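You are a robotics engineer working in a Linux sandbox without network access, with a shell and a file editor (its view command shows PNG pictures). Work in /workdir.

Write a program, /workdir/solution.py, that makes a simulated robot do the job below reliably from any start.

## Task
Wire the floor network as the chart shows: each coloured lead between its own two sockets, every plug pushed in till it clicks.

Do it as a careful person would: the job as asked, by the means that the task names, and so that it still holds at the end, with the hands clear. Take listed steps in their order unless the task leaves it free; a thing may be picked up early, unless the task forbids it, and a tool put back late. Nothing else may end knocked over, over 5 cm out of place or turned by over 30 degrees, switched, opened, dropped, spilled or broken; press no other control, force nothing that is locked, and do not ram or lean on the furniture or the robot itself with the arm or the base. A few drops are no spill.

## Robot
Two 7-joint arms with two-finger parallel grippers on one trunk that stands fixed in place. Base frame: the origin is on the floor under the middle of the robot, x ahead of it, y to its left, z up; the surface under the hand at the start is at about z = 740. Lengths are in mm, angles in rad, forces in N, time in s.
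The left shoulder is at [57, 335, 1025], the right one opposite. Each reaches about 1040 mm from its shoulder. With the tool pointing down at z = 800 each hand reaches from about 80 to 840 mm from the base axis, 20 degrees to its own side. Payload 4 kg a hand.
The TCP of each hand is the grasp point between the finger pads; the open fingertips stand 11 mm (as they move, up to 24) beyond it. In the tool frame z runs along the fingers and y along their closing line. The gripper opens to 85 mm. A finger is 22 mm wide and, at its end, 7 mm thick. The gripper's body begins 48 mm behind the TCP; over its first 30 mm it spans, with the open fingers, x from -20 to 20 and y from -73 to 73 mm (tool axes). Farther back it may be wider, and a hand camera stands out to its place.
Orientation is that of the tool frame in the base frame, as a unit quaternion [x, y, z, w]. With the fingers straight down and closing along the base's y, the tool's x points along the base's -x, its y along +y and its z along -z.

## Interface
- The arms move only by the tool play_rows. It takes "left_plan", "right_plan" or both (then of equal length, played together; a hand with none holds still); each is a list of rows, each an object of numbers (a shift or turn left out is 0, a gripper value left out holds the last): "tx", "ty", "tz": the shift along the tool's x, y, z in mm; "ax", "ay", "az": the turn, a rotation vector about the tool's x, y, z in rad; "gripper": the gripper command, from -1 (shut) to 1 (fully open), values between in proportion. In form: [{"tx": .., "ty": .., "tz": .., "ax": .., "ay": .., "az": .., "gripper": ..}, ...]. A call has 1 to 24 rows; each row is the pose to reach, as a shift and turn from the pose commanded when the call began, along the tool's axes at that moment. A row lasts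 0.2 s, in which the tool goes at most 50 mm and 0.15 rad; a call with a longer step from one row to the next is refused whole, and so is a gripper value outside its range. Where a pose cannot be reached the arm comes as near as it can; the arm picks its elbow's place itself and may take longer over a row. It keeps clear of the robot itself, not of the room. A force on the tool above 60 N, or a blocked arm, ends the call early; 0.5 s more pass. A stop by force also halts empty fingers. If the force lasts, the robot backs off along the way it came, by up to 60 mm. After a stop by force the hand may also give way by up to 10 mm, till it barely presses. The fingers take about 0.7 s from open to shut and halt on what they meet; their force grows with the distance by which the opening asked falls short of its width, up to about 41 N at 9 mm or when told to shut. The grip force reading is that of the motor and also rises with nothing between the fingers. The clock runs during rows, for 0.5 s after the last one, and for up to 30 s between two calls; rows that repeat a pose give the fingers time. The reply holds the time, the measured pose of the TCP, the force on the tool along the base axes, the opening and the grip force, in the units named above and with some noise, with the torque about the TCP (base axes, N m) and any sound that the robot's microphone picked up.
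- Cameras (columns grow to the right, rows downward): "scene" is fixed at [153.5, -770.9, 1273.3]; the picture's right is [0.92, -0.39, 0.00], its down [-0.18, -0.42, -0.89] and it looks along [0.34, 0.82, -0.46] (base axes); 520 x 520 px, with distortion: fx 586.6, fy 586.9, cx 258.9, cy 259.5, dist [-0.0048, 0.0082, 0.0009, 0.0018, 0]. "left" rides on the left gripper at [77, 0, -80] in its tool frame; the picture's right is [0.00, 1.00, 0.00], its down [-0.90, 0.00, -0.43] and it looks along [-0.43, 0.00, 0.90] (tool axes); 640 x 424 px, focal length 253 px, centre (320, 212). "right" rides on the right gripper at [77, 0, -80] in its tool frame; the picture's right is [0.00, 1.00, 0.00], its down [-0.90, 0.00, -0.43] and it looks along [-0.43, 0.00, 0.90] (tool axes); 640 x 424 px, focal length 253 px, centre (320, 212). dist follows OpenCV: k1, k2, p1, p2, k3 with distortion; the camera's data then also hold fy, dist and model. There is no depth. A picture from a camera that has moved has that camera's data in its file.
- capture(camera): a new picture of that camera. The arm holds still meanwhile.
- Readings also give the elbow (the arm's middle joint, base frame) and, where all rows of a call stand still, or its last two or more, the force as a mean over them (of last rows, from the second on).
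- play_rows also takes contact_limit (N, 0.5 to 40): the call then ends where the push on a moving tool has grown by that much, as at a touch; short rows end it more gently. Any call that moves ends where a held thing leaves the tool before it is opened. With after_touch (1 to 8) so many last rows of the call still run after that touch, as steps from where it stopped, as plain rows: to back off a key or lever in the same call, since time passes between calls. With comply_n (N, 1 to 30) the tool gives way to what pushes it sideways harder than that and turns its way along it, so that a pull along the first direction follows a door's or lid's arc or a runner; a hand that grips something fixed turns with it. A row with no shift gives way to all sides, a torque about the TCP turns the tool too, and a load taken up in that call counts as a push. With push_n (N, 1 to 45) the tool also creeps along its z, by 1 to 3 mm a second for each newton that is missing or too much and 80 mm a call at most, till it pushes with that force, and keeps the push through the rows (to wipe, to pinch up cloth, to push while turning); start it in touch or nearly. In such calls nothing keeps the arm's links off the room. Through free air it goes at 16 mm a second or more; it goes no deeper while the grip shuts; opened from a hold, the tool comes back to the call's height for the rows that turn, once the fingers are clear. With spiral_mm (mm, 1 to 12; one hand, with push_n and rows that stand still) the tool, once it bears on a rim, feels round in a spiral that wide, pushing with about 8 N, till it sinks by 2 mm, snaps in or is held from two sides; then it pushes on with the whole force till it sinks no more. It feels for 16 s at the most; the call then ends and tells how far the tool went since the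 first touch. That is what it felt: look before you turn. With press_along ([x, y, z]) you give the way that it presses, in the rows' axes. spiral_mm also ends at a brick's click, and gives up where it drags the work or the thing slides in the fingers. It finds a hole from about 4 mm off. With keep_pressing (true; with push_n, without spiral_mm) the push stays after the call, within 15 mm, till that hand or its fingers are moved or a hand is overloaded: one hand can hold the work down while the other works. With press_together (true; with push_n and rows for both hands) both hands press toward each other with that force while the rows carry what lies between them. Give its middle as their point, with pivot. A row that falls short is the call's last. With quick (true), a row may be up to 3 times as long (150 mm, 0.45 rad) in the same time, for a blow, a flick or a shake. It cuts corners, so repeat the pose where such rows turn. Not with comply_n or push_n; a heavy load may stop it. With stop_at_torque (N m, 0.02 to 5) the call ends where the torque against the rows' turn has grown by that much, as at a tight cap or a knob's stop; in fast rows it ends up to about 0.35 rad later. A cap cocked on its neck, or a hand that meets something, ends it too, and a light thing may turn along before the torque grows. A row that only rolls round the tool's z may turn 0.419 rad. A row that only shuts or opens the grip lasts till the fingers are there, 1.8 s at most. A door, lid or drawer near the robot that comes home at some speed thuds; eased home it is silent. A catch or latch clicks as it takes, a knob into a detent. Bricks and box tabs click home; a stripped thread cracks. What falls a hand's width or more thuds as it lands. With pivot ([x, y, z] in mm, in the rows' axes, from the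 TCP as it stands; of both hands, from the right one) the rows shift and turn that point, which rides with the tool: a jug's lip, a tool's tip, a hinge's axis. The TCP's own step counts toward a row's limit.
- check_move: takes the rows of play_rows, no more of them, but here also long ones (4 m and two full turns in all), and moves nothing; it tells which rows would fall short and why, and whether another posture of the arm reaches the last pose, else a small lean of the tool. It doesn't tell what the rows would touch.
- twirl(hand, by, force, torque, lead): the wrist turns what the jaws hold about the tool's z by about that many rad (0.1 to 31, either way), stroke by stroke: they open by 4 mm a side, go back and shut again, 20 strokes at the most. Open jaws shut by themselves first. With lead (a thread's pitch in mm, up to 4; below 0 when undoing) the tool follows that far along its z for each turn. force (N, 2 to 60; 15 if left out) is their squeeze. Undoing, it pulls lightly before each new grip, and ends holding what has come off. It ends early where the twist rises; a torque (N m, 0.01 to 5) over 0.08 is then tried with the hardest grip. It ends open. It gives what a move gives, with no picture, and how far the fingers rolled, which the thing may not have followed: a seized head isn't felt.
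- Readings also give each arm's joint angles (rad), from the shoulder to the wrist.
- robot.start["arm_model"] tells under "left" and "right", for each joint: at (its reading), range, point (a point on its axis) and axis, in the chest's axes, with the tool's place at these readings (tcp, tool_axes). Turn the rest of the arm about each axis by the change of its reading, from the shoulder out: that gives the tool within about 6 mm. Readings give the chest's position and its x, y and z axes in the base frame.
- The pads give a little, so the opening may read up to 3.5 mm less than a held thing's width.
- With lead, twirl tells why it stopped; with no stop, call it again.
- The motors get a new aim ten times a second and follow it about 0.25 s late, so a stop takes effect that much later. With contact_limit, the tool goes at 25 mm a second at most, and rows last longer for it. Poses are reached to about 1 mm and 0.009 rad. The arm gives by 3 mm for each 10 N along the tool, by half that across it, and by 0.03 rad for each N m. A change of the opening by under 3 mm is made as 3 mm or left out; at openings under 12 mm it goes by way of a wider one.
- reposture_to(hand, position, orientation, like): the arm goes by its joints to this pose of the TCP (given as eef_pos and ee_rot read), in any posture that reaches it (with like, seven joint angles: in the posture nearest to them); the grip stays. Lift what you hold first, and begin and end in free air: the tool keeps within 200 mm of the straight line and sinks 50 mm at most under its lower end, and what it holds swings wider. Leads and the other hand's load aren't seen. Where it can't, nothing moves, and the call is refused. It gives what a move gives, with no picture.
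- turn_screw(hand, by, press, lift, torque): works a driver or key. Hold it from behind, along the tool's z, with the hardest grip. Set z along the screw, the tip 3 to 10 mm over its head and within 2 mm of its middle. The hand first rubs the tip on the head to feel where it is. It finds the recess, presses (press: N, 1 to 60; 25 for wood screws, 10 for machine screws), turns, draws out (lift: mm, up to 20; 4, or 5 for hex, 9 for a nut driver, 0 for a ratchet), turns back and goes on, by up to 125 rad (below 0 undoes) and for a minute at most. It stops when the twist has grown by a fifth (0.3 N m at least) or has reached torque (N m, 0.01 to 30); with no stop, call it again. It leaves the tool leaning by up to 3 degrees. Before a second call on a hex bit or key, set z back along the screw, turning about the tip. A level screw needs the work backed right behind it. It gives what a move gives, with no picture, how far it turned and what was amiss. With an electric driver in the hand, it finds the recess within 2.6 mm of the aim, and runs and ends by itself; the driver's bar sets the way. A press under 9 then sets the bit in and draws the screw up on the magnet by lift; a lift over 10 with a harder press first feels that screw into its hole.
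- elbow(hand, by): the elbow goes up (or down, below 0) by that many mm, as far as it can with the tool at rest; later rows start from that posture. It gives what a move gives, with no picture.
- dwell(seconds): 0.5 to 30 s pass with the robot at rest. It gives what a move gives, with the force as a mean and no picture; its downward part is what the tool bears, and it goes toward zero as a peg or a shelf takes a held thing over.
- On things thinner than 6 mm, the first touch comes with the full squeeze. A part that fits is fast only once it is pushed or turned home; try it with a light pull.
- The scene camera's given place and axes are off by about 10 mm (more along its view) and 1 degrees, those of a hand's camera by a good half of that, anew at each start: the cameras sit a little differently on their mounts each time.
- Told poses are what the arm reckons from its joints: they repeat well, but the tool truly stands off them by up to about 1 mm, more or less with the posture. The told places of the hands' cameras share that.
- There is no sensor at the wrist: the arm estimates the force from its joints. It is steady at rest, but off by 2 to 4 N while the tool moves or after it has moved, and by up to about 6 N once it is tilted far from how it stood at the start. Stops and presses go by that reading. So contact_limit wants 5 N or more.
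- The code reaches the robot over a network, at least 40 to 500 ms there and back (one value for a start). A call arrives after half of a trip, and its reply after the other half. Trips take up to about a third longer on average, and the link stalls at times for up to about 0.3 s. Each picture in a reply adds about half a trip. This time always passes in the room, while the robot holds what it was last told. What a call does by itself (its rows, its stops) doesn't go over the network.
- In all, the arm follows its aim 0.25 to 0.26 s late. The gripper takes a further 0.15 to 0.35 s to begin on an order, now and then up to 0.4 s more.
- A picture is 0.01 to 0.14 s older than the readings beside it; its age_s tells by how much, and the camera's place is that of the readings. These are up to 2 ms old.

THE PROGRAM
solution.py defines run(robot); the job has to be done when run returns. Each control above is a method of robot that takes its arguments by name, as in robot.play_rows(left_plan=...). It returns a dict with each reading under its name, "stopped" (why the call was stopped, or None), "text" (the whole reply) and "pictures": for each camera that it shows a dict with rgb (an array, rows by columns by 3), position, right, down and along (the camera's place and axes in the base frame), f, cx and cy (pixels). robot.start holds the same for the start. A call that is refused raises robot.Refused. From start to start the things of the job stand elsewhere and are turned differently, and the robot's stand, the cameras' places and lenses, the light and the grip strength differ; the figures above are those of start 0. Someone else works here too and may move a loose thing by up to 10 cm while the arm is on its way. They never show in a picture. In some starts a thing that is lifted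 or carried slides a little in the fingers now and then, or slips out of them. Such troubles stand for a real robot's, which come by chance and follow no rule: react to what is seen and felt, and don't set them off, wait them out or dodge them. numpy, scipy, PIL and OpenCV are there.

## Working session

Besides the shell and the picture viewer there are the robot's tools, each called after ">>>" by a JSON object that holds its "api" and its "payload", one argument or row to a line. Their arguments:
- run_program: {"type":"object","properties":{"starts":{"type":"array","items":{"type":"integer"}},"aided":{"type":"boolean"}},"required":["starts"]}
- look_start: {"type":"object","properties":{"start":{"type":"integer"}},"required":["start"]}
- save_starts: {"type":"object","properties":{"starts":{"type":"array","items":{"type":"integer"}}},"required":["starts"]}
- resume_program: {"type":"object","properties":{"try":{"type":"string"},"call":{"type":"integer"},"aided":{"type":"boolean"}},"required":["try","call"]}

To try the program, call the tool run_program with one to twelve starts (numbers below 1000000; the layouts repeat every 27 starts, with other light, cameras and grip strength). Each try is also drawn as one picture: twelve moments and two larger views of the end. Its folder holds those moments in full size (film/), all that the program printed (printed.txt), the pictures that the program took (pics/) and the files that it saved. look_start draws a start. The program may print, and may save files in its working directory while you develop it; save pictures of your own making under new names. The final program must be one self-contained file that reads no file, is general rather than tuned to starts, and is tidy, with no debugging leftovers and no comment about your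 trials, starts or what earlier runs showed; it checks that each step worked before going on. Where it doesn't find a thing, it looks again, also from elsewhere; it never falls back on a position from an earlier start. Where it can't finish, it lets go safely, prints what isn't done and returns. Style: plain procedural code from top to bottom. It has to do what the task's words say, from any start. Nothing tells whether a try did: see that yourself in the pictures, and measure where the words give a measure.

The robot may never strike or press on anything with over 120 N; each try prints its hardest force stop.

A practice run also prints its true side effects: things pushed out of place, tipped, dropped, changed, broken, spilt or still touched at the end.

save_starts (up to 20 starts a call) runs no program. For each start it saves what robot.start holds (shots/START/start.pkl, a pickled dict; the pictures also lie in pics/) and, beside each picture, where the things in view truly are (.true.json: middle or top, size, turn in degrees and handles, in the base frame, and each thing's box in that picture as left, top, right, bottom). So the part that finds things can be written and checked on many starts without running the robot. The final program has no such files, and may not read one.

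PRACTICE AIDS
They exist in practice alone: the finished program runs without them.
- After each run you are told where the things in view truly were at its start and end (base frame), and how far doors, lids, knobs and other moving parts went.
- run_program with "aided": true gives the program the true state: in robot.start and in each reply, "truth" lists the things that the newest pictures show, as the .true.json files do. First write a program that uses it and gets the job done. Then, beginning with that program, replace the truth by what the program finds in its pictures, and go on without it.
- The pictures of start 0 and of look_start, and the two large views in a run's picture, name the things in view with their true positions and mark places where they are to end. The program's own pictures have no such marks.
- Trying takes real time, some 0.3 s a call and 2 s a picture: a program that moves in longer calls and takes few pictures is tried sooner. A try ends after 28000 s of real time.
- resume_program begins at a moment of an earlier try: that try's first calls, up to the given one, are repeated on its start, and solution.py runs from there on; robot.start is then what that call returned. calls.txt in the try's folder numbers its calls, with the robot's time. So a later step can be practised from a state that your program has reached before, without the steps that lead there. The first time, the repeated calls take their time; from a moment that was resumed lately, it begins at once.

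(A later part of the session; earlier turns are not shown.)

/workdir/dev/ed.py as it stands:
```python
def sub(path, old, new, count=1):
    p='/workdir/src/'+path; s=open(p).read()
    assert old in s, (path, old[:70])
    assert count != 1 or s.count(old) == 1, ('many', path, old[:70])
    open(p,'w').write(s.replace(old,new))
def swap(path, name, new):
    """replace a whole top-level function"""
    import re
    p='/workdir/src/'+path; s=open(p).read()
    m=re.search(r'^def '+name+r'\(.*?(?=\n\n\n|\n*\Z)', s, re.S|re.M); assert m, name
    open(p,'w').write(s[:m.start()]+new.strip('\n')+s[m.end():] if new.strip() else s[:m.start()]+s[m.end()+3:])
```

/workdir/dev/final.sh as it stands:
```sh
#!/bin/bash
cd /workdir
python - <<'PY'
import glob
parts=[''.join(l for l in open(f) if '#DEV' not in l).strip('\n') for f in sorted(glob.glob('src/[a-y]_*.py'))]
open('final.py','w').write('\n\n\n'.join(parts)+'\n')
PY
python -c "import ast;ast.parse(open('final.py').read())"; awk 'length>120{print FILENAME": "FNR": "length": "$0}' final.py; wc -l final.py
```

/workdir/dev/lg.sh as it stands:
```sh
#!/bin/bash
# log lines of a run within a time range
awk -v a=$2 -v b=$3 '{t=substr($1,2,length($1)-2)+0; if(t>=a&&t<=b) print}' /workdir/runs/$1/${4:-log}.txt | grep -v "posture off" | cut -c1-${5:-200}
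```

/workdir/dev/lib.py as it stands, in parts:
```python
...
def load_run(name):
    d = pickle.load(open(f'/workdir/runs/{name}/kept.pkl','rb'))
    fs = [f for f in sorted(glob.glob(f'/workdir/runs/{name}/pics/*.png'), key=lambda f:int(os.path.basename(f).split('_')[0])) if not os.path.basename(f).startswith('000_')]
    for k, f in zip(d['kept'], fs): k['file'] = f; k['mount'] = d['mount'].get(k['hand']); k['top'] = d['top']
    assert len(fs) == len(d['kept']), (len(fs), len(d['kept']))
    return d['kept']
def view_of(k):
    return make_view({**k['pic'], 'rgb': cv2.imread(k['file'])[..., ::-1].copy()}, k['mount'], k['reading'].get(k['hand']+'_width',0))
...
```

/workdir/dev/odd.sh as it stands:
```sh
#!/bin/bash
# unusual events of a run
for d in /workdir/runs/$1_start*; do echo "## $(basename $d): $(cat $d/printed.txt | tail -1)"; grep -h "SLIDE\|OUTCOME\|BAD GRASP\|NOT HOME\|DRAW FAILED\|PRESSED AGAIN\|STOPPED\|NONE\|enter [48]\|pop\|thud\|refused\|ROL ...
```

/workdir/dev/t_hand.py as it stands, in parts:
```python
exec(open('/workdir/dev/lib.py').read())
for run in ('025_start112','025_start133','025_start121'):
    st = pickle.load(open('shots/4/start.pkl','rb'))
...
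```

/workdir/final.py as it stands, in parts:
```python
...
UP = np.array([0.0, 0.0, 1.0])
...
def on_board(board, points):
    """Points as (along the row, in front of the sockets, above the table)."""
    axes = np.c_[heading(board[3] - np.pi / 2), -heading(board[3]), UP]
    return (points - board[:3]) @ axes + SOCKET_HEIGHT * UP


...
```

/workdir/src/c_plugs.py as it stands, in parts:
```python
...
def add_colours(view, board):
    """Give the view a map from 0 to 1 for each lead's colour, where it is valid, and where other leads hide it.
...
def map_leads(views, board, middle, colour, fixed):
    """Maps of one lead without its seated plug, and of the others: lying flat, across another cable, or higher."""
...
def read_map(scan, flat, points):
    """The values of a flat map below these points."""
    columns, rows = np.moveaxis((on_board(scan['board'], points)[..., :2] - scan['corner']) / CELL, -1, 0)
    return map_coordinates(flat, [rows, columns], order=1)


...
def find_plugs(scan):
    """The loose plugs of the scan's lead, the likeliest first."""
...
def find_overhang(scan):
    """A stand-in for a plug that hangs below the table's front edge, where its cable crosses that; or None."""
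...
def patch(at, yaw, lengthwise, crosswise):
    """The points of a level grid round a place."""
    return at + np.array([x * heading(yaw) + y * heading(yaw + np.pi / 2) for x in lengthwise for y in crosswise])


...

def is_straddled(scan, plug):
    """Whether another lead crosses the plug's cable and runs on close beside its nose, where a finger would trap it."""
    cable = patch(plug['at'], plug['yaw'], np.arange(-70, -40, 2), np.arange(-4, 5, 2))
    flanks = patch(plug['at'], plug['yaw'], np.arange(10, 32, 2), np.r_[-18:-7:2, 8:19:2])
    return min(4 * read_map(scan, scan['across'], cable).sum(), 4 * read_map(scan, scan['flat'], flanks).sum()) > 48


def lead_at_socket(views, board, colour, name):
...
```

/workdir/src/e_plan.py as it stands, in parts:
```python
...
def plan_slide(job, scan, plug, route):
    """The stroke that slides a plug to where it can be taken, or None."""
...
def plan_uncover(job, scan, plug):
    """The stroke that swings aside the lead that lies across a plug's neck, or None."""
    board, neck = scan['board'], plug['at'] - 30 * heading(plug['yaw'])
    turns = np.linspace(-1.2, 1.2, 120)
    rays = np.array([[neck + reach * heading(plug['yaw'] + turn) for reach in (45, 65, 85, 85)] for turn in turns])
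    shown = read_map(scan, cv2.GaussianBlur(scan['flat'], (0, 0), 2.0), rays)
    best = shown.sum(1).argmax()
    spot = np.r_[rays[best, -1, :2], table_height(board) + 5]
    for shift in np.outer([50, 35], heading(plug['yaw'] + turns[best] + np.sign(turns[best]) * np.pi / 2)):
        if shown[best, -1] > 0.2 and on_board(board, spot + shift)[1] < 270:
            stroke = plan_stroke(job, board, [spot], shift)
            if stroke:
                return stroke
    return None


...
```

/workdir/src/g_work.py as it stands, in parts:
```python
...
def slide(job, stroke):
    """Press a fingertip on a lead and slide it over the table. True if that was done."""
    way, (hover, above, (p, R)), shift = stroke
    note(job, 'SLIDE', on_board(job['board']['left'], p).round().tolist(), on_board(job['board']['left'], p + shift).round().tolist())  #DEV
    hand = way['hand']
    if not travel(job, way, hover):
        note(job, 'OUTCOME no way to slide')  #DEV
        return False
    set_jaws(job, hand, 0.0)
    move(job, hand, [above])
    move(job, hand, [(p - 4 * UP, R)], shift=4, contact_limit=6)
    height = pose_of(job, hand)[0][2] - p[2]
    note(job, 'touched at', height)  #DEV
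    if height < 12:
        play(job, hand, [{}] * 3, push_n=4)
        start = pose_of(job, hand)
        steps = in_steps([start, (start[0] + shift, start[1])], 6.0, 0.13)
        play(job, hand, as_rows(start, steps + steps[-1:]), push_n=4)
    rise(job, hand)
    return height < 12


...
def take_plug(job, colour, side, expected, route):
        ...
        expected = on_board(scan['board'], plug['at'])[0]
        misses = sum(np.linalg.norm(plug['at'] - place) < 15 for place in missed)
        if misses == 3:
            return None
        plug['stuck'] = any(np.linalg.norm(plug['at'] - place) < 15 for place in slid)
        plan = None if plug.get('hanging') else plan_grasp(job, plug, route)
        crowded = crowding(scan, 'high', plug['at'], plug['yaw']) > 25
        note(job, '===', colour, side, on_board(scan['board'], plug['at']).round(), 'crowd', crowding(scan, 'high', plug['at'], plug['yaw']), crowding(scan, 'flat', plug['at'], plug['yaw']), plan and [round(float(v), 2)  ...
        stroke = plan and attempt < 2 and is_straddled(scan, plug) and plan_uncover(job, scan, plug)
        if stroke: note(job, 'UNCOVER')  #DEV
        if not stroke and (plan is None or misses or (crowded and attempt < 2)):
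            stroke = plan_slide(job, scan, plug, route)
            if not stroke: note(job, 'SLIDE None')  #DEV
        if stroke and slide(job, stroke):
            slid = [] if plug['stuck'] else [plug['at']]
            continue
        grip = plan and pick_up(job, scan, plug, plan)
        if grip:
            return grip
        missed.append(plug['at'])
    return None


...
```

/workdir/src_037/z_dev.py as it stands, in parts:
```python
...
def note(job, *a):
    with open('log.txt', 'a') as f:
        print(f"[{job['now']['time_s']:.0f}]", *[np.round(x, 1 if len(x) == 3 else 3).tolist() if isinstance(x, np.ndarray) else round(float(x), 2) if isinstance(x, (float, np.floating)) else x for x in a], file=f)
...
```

```bash
cd /workdir && dev/lg.sh 048_start317 0 9999 log 110 | sed 's/ err None//'
```

```text
[2233] scan yellow NONE 430.0
[2245] scan yellow NONE 130.0
[2261] scan yellow [-76.0, 305.0, 6.0] 169 fit 0.0 0.6
[2282] scan yellow NONE -380.0
[2282] === yellow -1 [-76.0, 305.0, 6.0] crowd 0.0 0.85 None
[2282] SLIDE [-72.0, 265.0, 28.0] [-93.0, 203.0, 28.0]
[2301] touched at 1.07
[2315] scan yellow [-91.0, 280.0, 7.0] -165 fit 0.78 0.78
[2315] scan yellow [-98.0, 305.0, 6.0] 169 fit 0.0 0.6
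[2315] === yellow -1 [-91.0, 280.0, 7.0] crowd 0.0 0.34 ['right', 0.5, False, 0.8, 0.35]
[2336] close yellow [-90.0, 280.0, 7.0] -166 fit 0.8 [0.82, 0.8, 0.7, -0.14, -0.04]
[2339] short by 0.84 flanked False gold -0.02
[2341] grasped w 13.6 tip tilt None
[2348] TURN meeting right (array([470., 100., 885.]), np.float64(0.95), 0.4)
[2370] TURN nose 11.6 [-6.5, -0.5, 1.0] [2.9, 0.7, -3.0] [1.6, -0.0, 13.1]
[2372] TURN contacts False
[2378] TURNED 14.4 [-5.3, 3.4, -2.4] [2.3, -1.4, 0.2] [-0.3, 0.2, -0.5]
[2397] standoff w 14.4 tip tilt None
[2401] enter 0 [-0.4, -7.9, 0.1] F [-13.0, -2.0, 4.0] w 14.4
[2403] HEARD snap
[2403] press 26 [0. 0.] [-0.5, -13.7, -0.4] F [-26.0, -3.0, 7.0] w 14.4
[2405] eased [-0.4, -13.7, -0.2] F [-3.0, 0.0, -0.0] w 14.4
[2423] seat [1.0, 1.0, 1.0, 1.0, 1.0, 1.0, 1.0, 1.0, 0.8, 0.62]
```

```bash
cd /workdir && cat > dev/stat_over.py <<'E'
exec(open('/workdir/dev/lib.py').read())
from multiprocessing import Pool
cv2.setNumThreads(1)
def one(run):
    ks=[k for k in load_run(run) if k['tag'][0]=='scan']; out=[]
    for n in range(len(ks)//4):
        sc=ks[4*n:4*n+4]
        if len({k['tag'] for k in sc})>1: continue
        board=sc[0]['board'][sc[0]['hand']]; views=[add_colours(view_of(k),board) for k in sc]
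        col=sc[0]['tag'][1]
        CH={'red':['ROOM 202','HUB 3'],'green':['ROOM 203','HUB 1'],'blue':['ROOM 205','HUB 4'],'white':['ROOM 206','HUB 2'],'yellow':['HUB UP','MODEM LAN']}
        scan=map_leads(views,board,sc[0]['tag'][2],col,[s for s in sc[0]['seated'] if s in CH[col]])
        o=find_overhang(scan); ps=find_plugs(scan)
        out.append((run,round(sc[-1]['reading']['time_s']),col,o and on_board(board,o['at']).round().tolist(),[round(p['score'],2) for p in ps],[bool(is_straddled(scan,p)) for p in ps]))
    return out
if __name__=='__main__':
    runs=[r for r in sorted(os.listdir('/workdir/runs')) if int(r[:3]) in (34,37)]
    with Pool(min(8,os.cpu_count())) as p: res=sum(p.map(one,runs,1),[])
    print(len(res),'scans')
    for r in res:
        if r[3] or any(r[5]): print(int(r[0].split('start')[1])%27,*r)
E
nproc; time python dev/stat_over.py
```

```text
2
Still running in the background as job /tmp/bash_jobs.1000/d694af45a5bf (pid 25066).
```

```bash
cat /tmp/bash_jobs.1000/d694af45a5bf/stdout /tmp/bash_jobs.1000/d694af45a5bf/stderr
```

```text
2
358 scans
20 037_start236 299 green None [np.float64(0.93)] [True]
20 037_start236 380 green None [np.float64(0.93)] [True]
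20 037_start236 692 yellow [-25.0, 305.0, 6.0] [np.float64(0.9), np.float64(0.87)] [False, False]

real	19m54.987s
user	38m54.135s
sys	0m5.293s
```

```bash
cd /workdir && cat > dev/t_strad3.py <<'E'
exec(open('/workdir/dev/lib.py').read())
ims=[]
for run,t in [('044_start317',289),('044_start317',323),('037_start236',299),('022_start47',298),('025_start112',280),('031_start112',285),('031_start139',268),('031_start166',277)]:
    ks=[k for k in load_run(run) if k['tag'][0]=='scan' and k['reading']['time_s']<t+1]
    sc=ks[-4:]; board=sc[0]['board'][sc[0]['hand']]; views=[add_colours(view_of(k),board) for k in sc]
    scan=map_leads(views,board,sc[0]['tag'][2],'green',['ROOM 203'])
    plug=find_plugs(scan)[0]
    f=lambda kind,xs,ys: round(4*read_map(scan,scan[kind],patch(plug['at'],plug['yaw'],xs,ys)).sum())
    print(run,t,'cross',[f('across',np.arange(x,x+10,2),np.arange(-4,5,2)) for x in range(-90,-10,10)],'nose',f('flat',np.arange(10,32,2),np.r_[-18:-7:2,8:19:2]),f('flat',np.arange(20,42,2),np.r_[-20:-7:2,8:21:2]),f('flat',np.arange(26,56,2),np.r_[-20:21:2]))
E
python dev/t_strad3.py
```

```text
044_start317 289 cross [3, 0, 0, 13, 52, 60, 19, 0] nose 50 57 101
044_start317 323 cross [24, 12, 3, 4, 44, 63, 25, 1] nose 61 64 98
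037_start236 299 cross [0, 0, 0, 14, 43, 44, 19, 2] nose 67 85 137
022_start47 298 cross [0, 0, 16, 37, 48, 13, 0, 0] nose 76 73 122
025_start112 280 cross [0, 0, 0, 5, 45, 56, 28, 3] nose 70 79 87
031_start112 285 cross [0, 0, 0, 4, 42, 60, 28, 3] nose 50 62 68
031_start139 268 cross [0, 0, 0, 2, 38, 56, 32, 2] nose 49 66 68
031_start166 277 cross [0, 0, 0, 3, 36, 59, 29, 2] nose 53 61 54
```

```bash
cd /workdir && python - <<'E'
exec(open('dev/ed.py').read())
swap('c_plugs.py','is_straddled','''
def is_straddled(scan, plug):
    """Whether another lead crosses the plug's neck and runs on close beside its nose, where a finger would trap it."""
    neck = patch(plug['at'], plug['yaw'], np.arange(-60, -10, 2), np.arange(-4, 5, 2))
    flanks = patch(plug['at'], plug['yaw'], np.arange(10, 32, 2), np.r_[-18:-7:2, 8:19:2])
    return 4 * read_map(scan, scan['across'], neck).sum() > 70 and 4 * read_map(scan, scan['flat'], flanks).sum() > 35
''')
sub('g_work.py',"""        stroke = plan and attempt < 2 and is_straddled(scan, plug) and plan_uncover(job, scan, plug)
        if stroke: note(job, 'UNCOVER')  #DEV
        if not stroke and (plan is None or misses or (crowded and attempt < 2)):
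            stroke = plan_slide(job, scan, plug, route)
            if not stroke: note(job, 'SLIDE None')  #DEV
        if stroke and slide(job, stroke):
""","""        if plan and attempt < 2 and is_straddled(scan, plug): note(job, 'OUTCOME UNCOVER')  #DEV
        if plan and attempt < 2 and is_straddled(scan, plug) and slide(job, plan_uncover(job, scan, plug)):
            missed = []
            continue
        if (plan is None or misses or (crowded and attempt < 2)) and slide(job, plan_slide(job, scan, plug, route)):
""")
sub('g_work.py','''    """Press a fingertip on a lead and slide it over the table. True if that was done."""
''','''    """Press a fingertip on a lead and slide it over the table. True if that was done."""
    if stroke is None: note(job, 'SLIDE None')  #DEV
    if stroke is None:
        return False
''')
E
sed -n '/^def locate/,/^def fits_boot/p' src/g_work.py; dev/build.sh; dev/final.sh
```

```text
def locate(job, colour, side, expected):
    """Find a lead's loose plug, the one on the given side if both are loose. Gives the scan and the plug, or None."""
    fixed = [name for name, lead in job['seated'].items() if lead == colour]
    first = np.clip(expected, -400, 430)
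    others = sorted((-380, -130, 130, 380), key=lambda middle: abs(middle - first))
    second_best = None
    for middle in [first] + [middle for middle in others if abs(middle - first) > 60]:
        job['tag'] = ('scan', colour, middle)  #DEV
        seen = scan_views(job, middle)
        if seen is None:
            continue
        scan = map_leads(*seen, middle, colour, fixed)
        plugs = [plug for plug in (*find_plugs(scan), find_overhang(scan)) if plug]
        scan_note(job, scan, [{'fit': 0.0, **plug} for plug in plugs])  #DEV
        outward = heading(scan['board'][3] + side * np.pi / 2)
        for plug in plugs:
            plug['flanked'] = crowding(scan, 'flat', plug['at'], plug['yaw']) > 40
            if plug['score'] > 0.7 and (fixed or heading(plug['yaw']) @ outward > -0.3):
                return scan, plug
            if second_best is None or plug['score'] > second_best[1]['score']:
                second_best = scan, plug
    return second_best


# ---------------------------------------------------------------- handling a lead

def slide(job, stroke):
    """Press a fingertip on a lead and slide it over the table. True if that was done."""
    if stroke is None: note(job, 'SLIDE None')  #DEV
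    if stroke is None:
        return False
    way, (hover, above, (p, R)), shift = stroke
    note(job, 'SLIDE', on_board(job['board']['left'], p).round().tolist(), on_board(job['board']['left'], p + shift).round().tolist())  #DEV
    hand = way['hand']
    if not travel(job, way, hover):
        note(job, 'OUTCOME no way to slide')  #DEV
        return False
    set_jaws(job, hand, 0.0)
    move(job, hand, [above])
    move(job, hand, [(p - 4 * UP, R)], shift=4, contact_limit=6)
    height = pose_of(job, hand)[0][2] - p[2]
    note(job, 'touched at', height)  #DEV
    if height < 12:
        play(job, hand, [{}] * 3, push_n=4)
        start = pose_of(job, hand)
        steps = in_steps([start, (start[0] + shift, start[1])], 6.0, 0.13)
        play(job, hand, as_rows(start, steps + steps[-1:]), push_n=4)
    rise(job, hand)
    return height < 12


def fits_boot(scan, plug, width):
1569 final.py
```

>>> {"api": "run_program", "payload": {
  "starts": [328,344,355,371,382,398]
}}

```text
start 328: the program ran to its end; ended at 925 s after 494 calls; force stops 0; side effects: none; picture: runs/049_start328/film.png
truly, at the start (base frame, mm): red lead middle [461.0, 251.0, 743.0]; red plug middle [481.0, 518.0, 747.0], turned -4.0 degrees; red plug middle [444.0, -16.0, 747.0], turned 179.0 degrees; green lead middle [556.0, -139.0, 743.0]; green plug middle [485.0, 118.0, 747.0], turned 9.0 degrees; green plug middle [651.0, -389.0, 747.0], turned -159.0 degrees; yellow lead middle [586.0, -59.0, 743.0]; yellow plug middle [556.0, 206.0, 747.0], turned 3.0 degrees; yellow plug middle [600.0, -323.0, 747.0], turned 170.0 degrees; blue lead middle [581.0, 138.0, 744.0]; blue plug middle [573.0, 405.0, 747.0], turned 0.0 degrees; blue plug middle [578.0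, -129.0, 747.0], turned 174.0 degrees; white lead middle [678.0, -66.0, 743.0]; white plug middle [616.0, 194.0, 747.0], turned 13.0 degrees; white plug middle [740.0, -326.0, 747.0], turned -166.0 degrees
truly, at the end (base frame, mm): red lead middle [528.0, 145.0, 760.0]; red plug middle [631.0, 299.0, 782.0], turned -81.0 degrees; red plug middle [672.0, 26.0, 782.0], turned -82.0 degrees; green lead middle [542.0, 110.0, 759.0]; green plug middle [636.0, 267.0, 782.0], turned -79.0 degrees; green plug middle [662.0, 89.0, 782.0], turned -80.0 degrees; yellow lead middle [557.0, -134.0, 759.0]; yellow plug middle [686.0, -69.0, 782.0], turned -82.0 degrees; yellow plug middle [702.0, -177.0, 782.0], turned -82.0 degrees; blue lead middle [532.0, 93.0, 759.0]; blue plug middle [645.0, 205.0, 782.0], turned -82.0 degrees; blue plug middle [676.0, -6.0, 782.0], turned -81.0 degrees; white lead middle [552.0, 41.0, 759.0]; white plug middle [650.0, 173.0, 782.0], turned -81.0 degrees; white plug middle [667.0, 57.0, 782.0], turned -81.0 degrees; wiring chart middle [853.0, 234.0, 862.0], turned -82.0 degrees
All plugs have clicked home.

start 344: the program ran to its end; ended at 791 s after 497 calls; force stops 0; side effects: none; picture: runs/049_start344/film.png
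truly, at the start (base frame, mm): red lead middle [372.0, 129.0, 743.0]; red plug middle [380.0, 396.0, 747.0], turned -2.0 degrees; red plug middle [363.0, -139.0, 747.0], turned 178.0 degrees; green lead middle [523.0, -142.0, 743.0]; green plug middle [592.0, 115.0, 747.0], turned -10.0 degrees; green plug middle [465.0, -401.0, 747.0], turned 176.0 degrees; yellow lead middle [516.0, -142.0, 744.0]; yellow plug middle [483.0, 123.0, 747.0], turned 7.0 degrees; yellow plug middle [551.0, -407.0, 747.0], turned -172.0 degrees; blue lead middle [539.0, 124.0, 744.0]; blue plug middle [587.0, 387.0, 747.0], turned -6.0 degrees; blue plug middle [453.0, -126.0, 747.0], turned 150.0 degrees; white lead middle [556.0, -28.0, 745.0]; white plug middle [548.0, 230.0, 747.0], turned -16.0 degrees; white plug middle [585.0, -289.0, 747.0], turned 174.0 degrees
truly, at the end (base frame, mm): red lead middle [500.0, 177.0, 759.0]; red plug middle [630.0, 310.0, 782.0], turned -92.0 degrees; red plug middle [620.0, 33.0, 782.0], turned -92.0 degrees; green lead middle [514.0, 142.0, 759.0]; green plug middle [628.0, 277.0, 782.0], turned -91.0 degrees; green plug middle [622.0, 97.0, 782.0], turned -92.0 degrees; yellow lead middle [478.0, -105.0, 760.0]; yellow plug middle [616.0, -63.0, 782.0], turned -92.0 degrees; yellow plug middle [612.0, -172.0, 782.0], turned -92.0 degrees; blue lead middle [493.0, 99.0, 758.0]; blue plug middle [626.0, 213.0, 782.0], turned -92.0 degrees; blue plug middle [618.0, 1.0, 782.0], turned -92.0 degrees; white lead middle [545.0, 124.0, 761.0]; white plug middle [625.0, 182.0, 782.0], turned -92.0 degrees; white plug middle [621.0, 65.0, 782.0], turned -92.0 degrees; wiring chart middle [835.0, 215.0, 862.0], turned -92.0 degrees
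All plugs have clicked home.

start 355: the program ran to its end; ended at 1244 s after 777 calls; force stops 0; side effects: none; picture: runs/049_start355/film.png
truly, at the start (base frame, mm): red lead middle [461.0, 251.0, 743.0]; red plug middle [481.0, 518.0, 747.0], turned -4.0 degrees; red plug middle [444.0, -16.0, 747.0], turned 179.0 degrees; green lead middle [556.0, -139.0, 743.0]; green plug middle [485.0, 118.0, 747.0], turned 9.0 degrees; green plug middle [651.0, -389.0, 747.0], turned -159.0 degrees; yellow lead middle [586.0, -59.0, 743.0]; yellow plug middle [556.0, 206.0, 747.0], turned 3.0 degrees; yellow plug middle [600.0, -323.0, 747.0], turned 170.0 degrees; blue lead middle [581.0, 138.0, 744.0]; blue plug middle [573.0, 405.0, 747.0], turned 0.0 degrees; blue plug middle [578.0, -129.0, 747.0], turned 174.0 degrees; white lead middle [678.0, -66.0, 743.0]; white plug middle [616.0, 194.0, 747.0], turned 13.0 degrees; white plug middle [740.0, -326.0, 747.0], turned -166.0 degrees; wiring chart middle [853.0, 234.0, 862.0], turned -82.0 degrees
truly, at the end (base frame, mm): red lead middle [538.0, 123.0, 762.0]; red plug middle [631.0, 299.0, 782.0], turned -81.0 degrees; red plug middle [672.0, 25.0, 782.0], turned -80.0 degrees; green lead middle [547.0, 110.0, 765.0]; green plug middle [636.0, 268.0, 782.0], turned -81.0 degrees; green plug middle [662.0, 88.0, 782.0], turned -79.0 degrees; yellow lead middle [559.0, -114.0, 763.0]; yellow plug middle [702.0, -177.0, 782.0], turned -82.0 degrees; yellow plug middle [686.0, -69.0, 782.0], turned -82.0 degrees; blue lead middle [585.0, 37.0, 774.0]; blue plug middle [645.0, 204.0, 782.0], turned -79.0 degrees; blue plug middle [676.0, -6.0, 782.0], turned -80.0 degrees; white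 lead middle [525.0, 93.0, 756.0]; white plug middle [650.0, 173.0, 782.0], turned -82.0 degrees; white plug middle [667.0, 57.0, 782.0], turned -80.0 degrees; wiring chart middle [853.0, 234.0, 862.0], turned -82.0 degrees
All plugs have clicked home.

start 371: the program ran to its end; ended at 893 s after 511 calls; force stops 0; side effects: none; picture: runs/049_start371/film.png
truly, at the start (base frame, mm): red lead middle [372.0, 129.0, 743.0]; red plug middle [380.0, 396.0, 747.0], turned -2.0 degrees; red plug middle [363.0, -139.0, 747.0], turned 178.0 degrees; green lead middle [523.0, -142.0, 743.0]; green plug middle [592.0, 115.0, 747.0], turned -10.0 degrees; green plug middle [465.0, -401.0, 747.0], turned 176.0 degrees; yellow lead middle [516.0, -142.0, 744.0]; yellow plug middle [483.0, 123.0, 747.0], turned 7.0 degrees; yellow plug middle [551.0, -407.0, 747.0], turned -172.0 degrees; blue lead middle [539.0, 124.0, 744.0]; blue plug middle [587.0, 387.0, 747.0], turned -6.0 degrees; blue plug middle [453.0, -126.0, 747.0], turned 150.0 degrees; white lead middle [556.0, -28.0, 745.0]; white plug middle [548.0, 230.0, 747.0], turned -16.0 degrees; white plug middle [585.0, -289.0, 747.0], turned 174.0 degrees
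truly, at the end (base frame, mm): red lead middle [500.0, 176.0, 760.0]; red plug middle [629.0, 309.0, 782.0], turned -92.0 degrees; red plug middle [620.0, 33.0, 782.0], turned -92.0 degrees; green lead middle [510.0, 150.0, 761.0]; green plug middle [628.0, 277.0, 782.0], turned -92.0 degrees; green plug middle [622.0, 96.0, 782.0], turned -91.0 degrees; yellow lead middle [478.0, -105.0, 760.0]; yellow plug middle [616.0, -63.0, 782.0], turned -92.0 degrees; yellow plug middle [612.0, -172.0, 782.0], turned -92.0 degrees; blue lead middle [492.0, 100.0, 758.0]; blue plug middle [626.0, 214.0, 782.0], turned -92.0 degrees; blue plug middle [618.0, 1.0, 782.0], turned -92.0 degrees; white lead middle [514.0, 75.0, 758.0]; white plug middle [625.0, 182.0, 782.0], turned -92.0 degrees; white plug middle [621.0, 65.0, 782.0], turned -91.0 degrees; wiring chart middle [835.0, 215.0, 862.0], turned -92.0 degrees
All plugs have clicked home.

start 382: the program ran to its end; ended at 845 s after 550 calls; force stops 0; side effects: none; picture: runs/049_start382/film.png
truly, at the start (base frame, mm): red lead middle [461.0, 251.0, 743.0]; red plug middle [481.0, 518.0, 747.0], turned -4.0 degrees; red plug middle [444.0, -16.0, 747.0], turned 179.0 degrees; green lead middle [556.0, -139.0, 743.0]; green plug middle [485.0, 118.0, 747.0], turned 9.0 degrees; green plug middle [651.0, -389.0, 747.0], turned -159.0 degrees; yellow lead middle [586.0, -59.0, 743.0]; yellow plug middle [556.0, 206.0, 747.0], turned 3.0 degrees; yellow plug middle [600.0, -323.0, 747.0], turned 170.0 degrees; blue lead middle [581.0, 138.0, 744.0]; blue plug middle [573.0, 405.0, 747.0], turned 0.0 degrees; blue plug middle [578.0, -129.0, 747.0], turned 174.0 degrees; white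 lead middle [678.0, -66.0, 743.0]; white plug middle [616.0, 194.0, 747.0], turned 13.0 degrees; white plug middle [740.0, -326.0, 747.0], turned -166.0 degrees
truly, at the end (base frame, mm): red lead middle [528.0, 146.0, 761.0]; red plug middle [631.0, 300.0, 782.0], turned -81.0 degrees; red plug middle [672.0, 26.0, 782.0], turned -82.0 degrees; green lead middle [529.0, 128.0, 759.0]; green plug middle [636.0, 268.0, 782.0], turned -81.0 degrees; green plug middle [662.0, 89.0, 782.0], turned -81.0 degrees; yellow lead middle [557.0, -135.0, 760.0]; yellow plug middle [686.0, -69.0, 782.0], turned -82.0 degrees; yellow plug middle [702.0, -177.0, 782.0], turned -82.0 degrees; blue lead middle [532.0, 99.0, 760.0]; blue plug middle [645.0, 205.0, 782.0], turned -82.0 degrees; blue plug middle [676.0, -6.0, 782.0], turned -82.0 degrees; white lead middle [542.0, 54.0, 759.0]; white plug middle [650.0, 173.0, 782.0], turned -82.0 degrees; white plug middle [666.0, 57.0, 782.0], turned -79.0 degrees; wiring chart middle [853.0, 234.0, 862.0], turned -82.0 degrees
All plugs have clicked home.

start 398: the program ran to its end; ended at 692 s after 482 calls; force stops 0; side effects: none; picture: runs/049_start398/film.png
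truly, at the start (base frame, mm): red lead middle [371.0, 129.0, 743.0]; red plug middle [380.0, 396.0, 747.0], turned -2.0 degrees; red plug middle [363.0, -139.0, 747.0], turned 178.0 degrees; green lead middle [523.0, -142.0, 743.0]; green plug middle [592.0, 115.0, 747.0], turned -10.0 degrees; green plug middle [465.0, -401.0, 747.0], turned 176.0 degrees; yellow lead middle [516.0, -142.0, 744.0]; yellow plug middle [483.0, 123.0, 747.0], turned 7.0 degrees; yellow plug middle [551.0, -407.0, 747.0], turned -172.0 degrees; blue lead middle [539.0, 124.0, 744.0]; blue plug middle [587.0, 387.0, 747.0], turned -6.0 degrees; blue plug middle [453.0, -126.0, 747.0], turned 150.0 degrees; white lead middle [556.0, -28.0, 745.0]; white plug middle [548.0, 231.0, 747.0], turned -16.0 degrees; white plug middle [585.0, -289.0, 747.0], turned 174.0 degrees; separator leaflet middle [828.0, -226.0, 873.0], turned 88.0 degrees
truly, at the end (base frame, mm): red lead middle [500.0, 177.0, 760.0]; red plug middle [629.0, 310.0, 782.0], turned -92.0 degrees; red plug middle [620.0, 33.0, 782.0], turned -93.0 degrees; green lead middle [510.0, 149.0, 761.0]; green plug middle [628.0, 278.0, 782.0], turned -91.0 degrees; green plug middle [622.0, 97.0, 782.0], turned -91.0 degrees; yellow lead middle [478.0, -105.0, 760.0]; yellow plug middle [616.0, -63.0, 782.0], turned -92.0 degrees; yellow plug middle [612.0, -172.0, 782.0], turned -92.0 degrees; blue lead middle [492.0, 100.0, 759.0]; blue plug middle [626.0, 214.0, 782.0], turned -92.0 degrees; blue plug middle [618.0, 1.0, 782.0], turned -92.0 degrees; white lead middle [513.0, 76.0, 758.0]; white plug middle [625.0, 182.0, 782.0], turned -92.0 degrees; white plug middle [621.0, 65.0, 782.0], turned -91.0 degrees;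 wiring chart middle [835.0, 216.0, 862.0], turned -92.0 degrees
All plugs have clicked home.
```

```bash
cd /workdir && cp solution_039.py solution.py; dev/odd.sh 049 60
```

```text
## 049_start328: All plugs have clicked home.
[57] SLIDE [-102.0, 38.0, 28.0] [-207.0, 113.0, 28.0]|[375] enter 4 [0.5, -8.0, -3.6] F [-2.0, 2.0, -1.0] w 14.4|[422] SLIDE [268.0, 32.0, 28.0] [230.0, 85.0, 28.0]|[719] TURN meeting right (array([510.,   0., 885.]), np.floa|[823] HEARD thud|[823] STOPPED stopped in row 8 (right hand): the held thing |[823] NOT HOME at all False|
## 049_start344: All plugs have clicked home.
[101] SLIDE [-280.0, 62.0, 28.0] [-284.0, 101.0, 28.0]|[194] SLIDE [-7.0, 50.0, 28.0] [24.0, 75.0, 28.0]|[324] OUTCOME UNCOVER|[324] SLIDE [306.0, 89.0, 30.0] [294.0, 40.0, 30.0]|[402] SLIDE [246.0, 49.0, 30.0] [210.0, 67.0, 30.0]|[430] SLIDE [236.0, 52.0, 30.0] [226.0, 116.0, 30.0]|
## 049_start355: All plugs have clicked home.
[40] SLIDE [-102.0, 37.0, 28.0] [-208.0, 113.0, 28.0]|[297] enter 4 [-2.1, -3.4, -0.2] F [-11.0, -2.0, 5.0] w 14.3|[333] SLIDE [270.0, 38.0, 26.0] [233.0, 91.0, 26.0]|[478] enter 4 [0.1, -7.6, 2.5] F [-3.0, 0.0, -1.0] w 14.3|[499] SLIDE [188.0, 20.0, 34.0] [178.0, 115.0, 34.0]|[533] SLIDE [192.0, 22.0, 43.0] [223.0, 112.0, 43.0]|[568] SLIDE [194.0, 22.0, 34.0] [181.0, 116.0, 34.0]|[622] SLIDE [201.0, 22.0, 34.0] [185.0, 116.0, 34.0]|[651] SLIDE [201.0, 23.0, 42.0] [232.0, 113.0, 42.0]|[685] scan yellow NONE 202.08|[703] SLIDE [205.0, 20.0, 38.0] [193.0, 115.0, 38.0]|[851] DRAW FAILED|[896] DRAW FAILED|[987] TURN meeting right (array([510.,   0., 885.]), np.floa|[1044] enter 4 [0.5, -7.5, 3.6] F [-1.0, -0.0, 2.0] w 14.3|[1080] BAD GRASP 19.6|[1093] SLIDE [461.0, 109.0, 26.0] [442.0, 144.0, 26.0]|[1136] TURN meeting right (array([510.,   0., 885.]),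 np.flo|[1201] enter 4 [-0.7, -7.3, 2.1] F [-0.0, 1.0, 3.0] w 14.3|
## 049_start371: All plugs have clicked home.
[113] SLIDE [-281.0, 61.0, 28.0] [-264.0, 97.0, 28.0]|[213] SLIDE [-7.0, 49.0, 28.0] [24.0, 75.0, 28.0]|[293] enter 4 [-0.6, -4.9, -4.5] F [-7.0, 2.0, -5.0] w 14.5|[385] OUTCOME UNCOVER|[385] SLIDE [307.0, 91.0, 28.0] [295.0, 43.0, 28.0]|[437] STOPPED stopped in row 6 (right hand): the held thing |[437] NOT HOME at all False|[509] SLIDE [241.0, 57.0, 28.0] [206.0, 77.0, 28.0]|
## 049_start382: All plugs have clicked home.
[42] SLIDE [-101.0, 37.0, 28.0] [-207.0, 112.0, 28.0]|[165] NOT HOME|[170] NOT HOME at all True|[170] LAY OUT [[-523.67, 160.0, 50.0, 1.27], [-523.67, 160.0|[340] OUTCOME UNCOVER|[340] SLIDE [298.0, 125.0, 29.0] [290.0, 175.0, 29.0]|[422] SLIDE [267.0, 26.0, 29.0] [253.0, 90.0, 29.0]|[541] SLIDE [-2.0, 220.0, 29.0] [-28.0, 251.0, 29.0]|[687] TURN meeting right (array([510.,   0., 885.]), np.floa|[754] enter 4 [0.4, -7.2, 1.2] F [-1.0, 1.0, 2.0] w 14.4|
## 049_start398: All plugs have clicked home.
[89] SLIDE [-280.0, 61.0, 28.0] [-264.0, 97.0, 28.0]|[174] SLIDE [-6.0, 48.0, 28.0] [9.0, 85.0, 28.0]|[296] OUTCOME UNCOVER|[296] SLIDE [301.0, 92.0, 28.0] [288.0, 44.0, 28.0]|[368] SLIDE [244.0, 52.0, 28.0] [208.0, 70.0, 28.0]|
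```

```bash
cd /workdir && python - <<'E'
exec(open('dev/ed.py').read())
sub('e_plan.py',"for reach in (45, 65, 85, 85)]","for reach in (45, 65, 85)]")
sub('e_plan.py',"best = shown.sum(1).argmax()","best = (shown @ [1, 1, 2]).argmax()")
E
dev/final.sh && cp final.py solution.py && cp final.py solution_050.py && rm -rf src_050 && cp -r src src_050 && diff solution_039.py solution.py | grep '^>' ; grep -n "note(\|DEV\|open(" solution.py; python -m pyflakes solution.py 2>&1 | head; md5sum solution.py
```

```text
1569 final.py
>     """Maps of one lead without its seated plug, and of the others: lying flat, across another cable, or higher."""
>                 own=hull(views, board, corner, colour, True), flat=others[0], across=others[2],
>                 high=np.maximum(plugs, np.clip(2 * others[LEVELS > 22].max(0) - 1, 0, 1)))
> def find_overhang(scan):
>     """A stand-in for a plug that hangs below the table's front edge, where its cable crosses that; or None."""
>     board = scan['board']
>     edge = board_place(board, scan['corner'][0] + np.arange(660.0), TABLE[1][1] - 9, AXIS_HEIGHT)
>     shown = read_map(scan, scan['own'][:4].max(0), edge)
>     poses = [(edge[shown.argmax()] + 20 * heading(yaw), yaw) for yaw in board[3] + np.pi + np.linspace(-1.2, 1.2, 13)]
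>     at, yaw = max(poses, key=lambda pose: trace_cable(scan, *pose)[1][:11].mean())
>     if shown.max() < 0.5 or has_cable(scan, at, yaw) < 0.9:
>         return None
>     return dict(colour=scan['colour'], at=at, yaw=yaw, tilt=0.0, roll=0.0, score=0.6, hanging=True)
> 
> 
> def is_straddled(scan, plug):
>     """Whether another lead crosses the plug's neck and runs on close beside its nose, where a finger would trap it."""
>     neck = patch(plug['at'], plug['yaw'], np.arange(-60, -10, 2), np.arange(-4, 5, 2))
>     flanks = patch(plug['at'], plug['yaw'], np.arange(10, 32, 2), np.r_[-18:-7:2, 8:19:2])
>     return 4 * read_map(scan, scan['across'], neck).sum() > 70 and 4 * read_map(scan, scan['flat'], flanks).sum() > 35
> 
> 
> def plan_stroke(job, board, spots, shift):
>     """How a fingertip can make a shift from one of the spots: the arm's way, the poses down, the shift; or None."""
>     for spot, pitch in itertools.product(spots, (0.0, 0.15)):
>         R = tool_rot(board[3], pitch)
>         poses = [(spot + part * shift - FINGER_TIP * R[:, 2], R) for part in (0.0, 0.5, 1.0)]
>         descent = [(poses[0][0] + above, R) for above in (110 * UP - 40 * heading(board[3]), 50 * UP)]
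>         ways = [way for hand in SIDE if min(clearance(job, hand, pose, 0.0) for pose in poses) > 2
>                 for way in postures(job, hand, descent + poses)]
>         if ways:
>             return cheapest(ways), descent + poses[:1], shift
>     return None
> 
> 
>     """The stroke that slides a plug to where it can be taken, or None."""
>         if all(plan_grasp(job, lying_flat(board, moved), route) for moved in outcomes):
>             stroke = plan_stroke(job, board, spots, shift)
>             if stroke:
>                 return stroke
>     return None
> 
> 
> def plan_uncover(job, scan, plug):
>     """The stroke that swings aside the lead that lies across a plug's neck, or None."""
>     board, neck = scan['board'], plug['at'] - 30 * heading(plug['yaw'])
>     turns = np.linspace(-1.2, 1.2, 120)
>     rays = np.array([[neck + reach * heading(plug['yaw'] + turn) for reach in (45, 65, 85)] for turn in turns])
>     shown = read_map(scan, cv2.GaussianBlur(scan['flat'], (0, 0), 2.0), rays)
>     best = (shown @ [1, 1, 2]).argmax()
>     spot = np.r_[rays[best, -1, :2], table_height(board) + 5]
>     for shift in np.outer([50, 35], heading(plug['yaw'] + turns[best] + np.sign(turns[best]) * np.pi / 2)):
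>         if shown[best, -1] > 0.2 and on_board(board, spot + shift)[1] < 270:
>             stroke = plan_stroke(job, board, [spot], shift)
>             if stroke:
>                 return stroke
>         plugs = [plug for plug in (*find_plugs(scan), find_overhang(scan)) if plug]
> def slide(job, stroke):
>     """Press a fingertip on a lead and slide it over the table. True if that was done."""
>     if stroke is None:
>     way, (hover, above, (p, R)), shift = stroke
>         plan = None if plug.get('hanging') else plan_grasp(job, plug, route)
>         if plan and attempt < 2 and is_straddled(scan, plug) and slide(job, plan_uncover(job, scan, plug)):
>             missed = []
>             continue
>         if (plan is None or misses or (crowded and attempt < 2)) and slide(job, plan_slide(job, scan, plug, route)):
python3.13: No module named pyflakes
749ad37aa47e687f3c7e54ba3321ad60  solution.py
```

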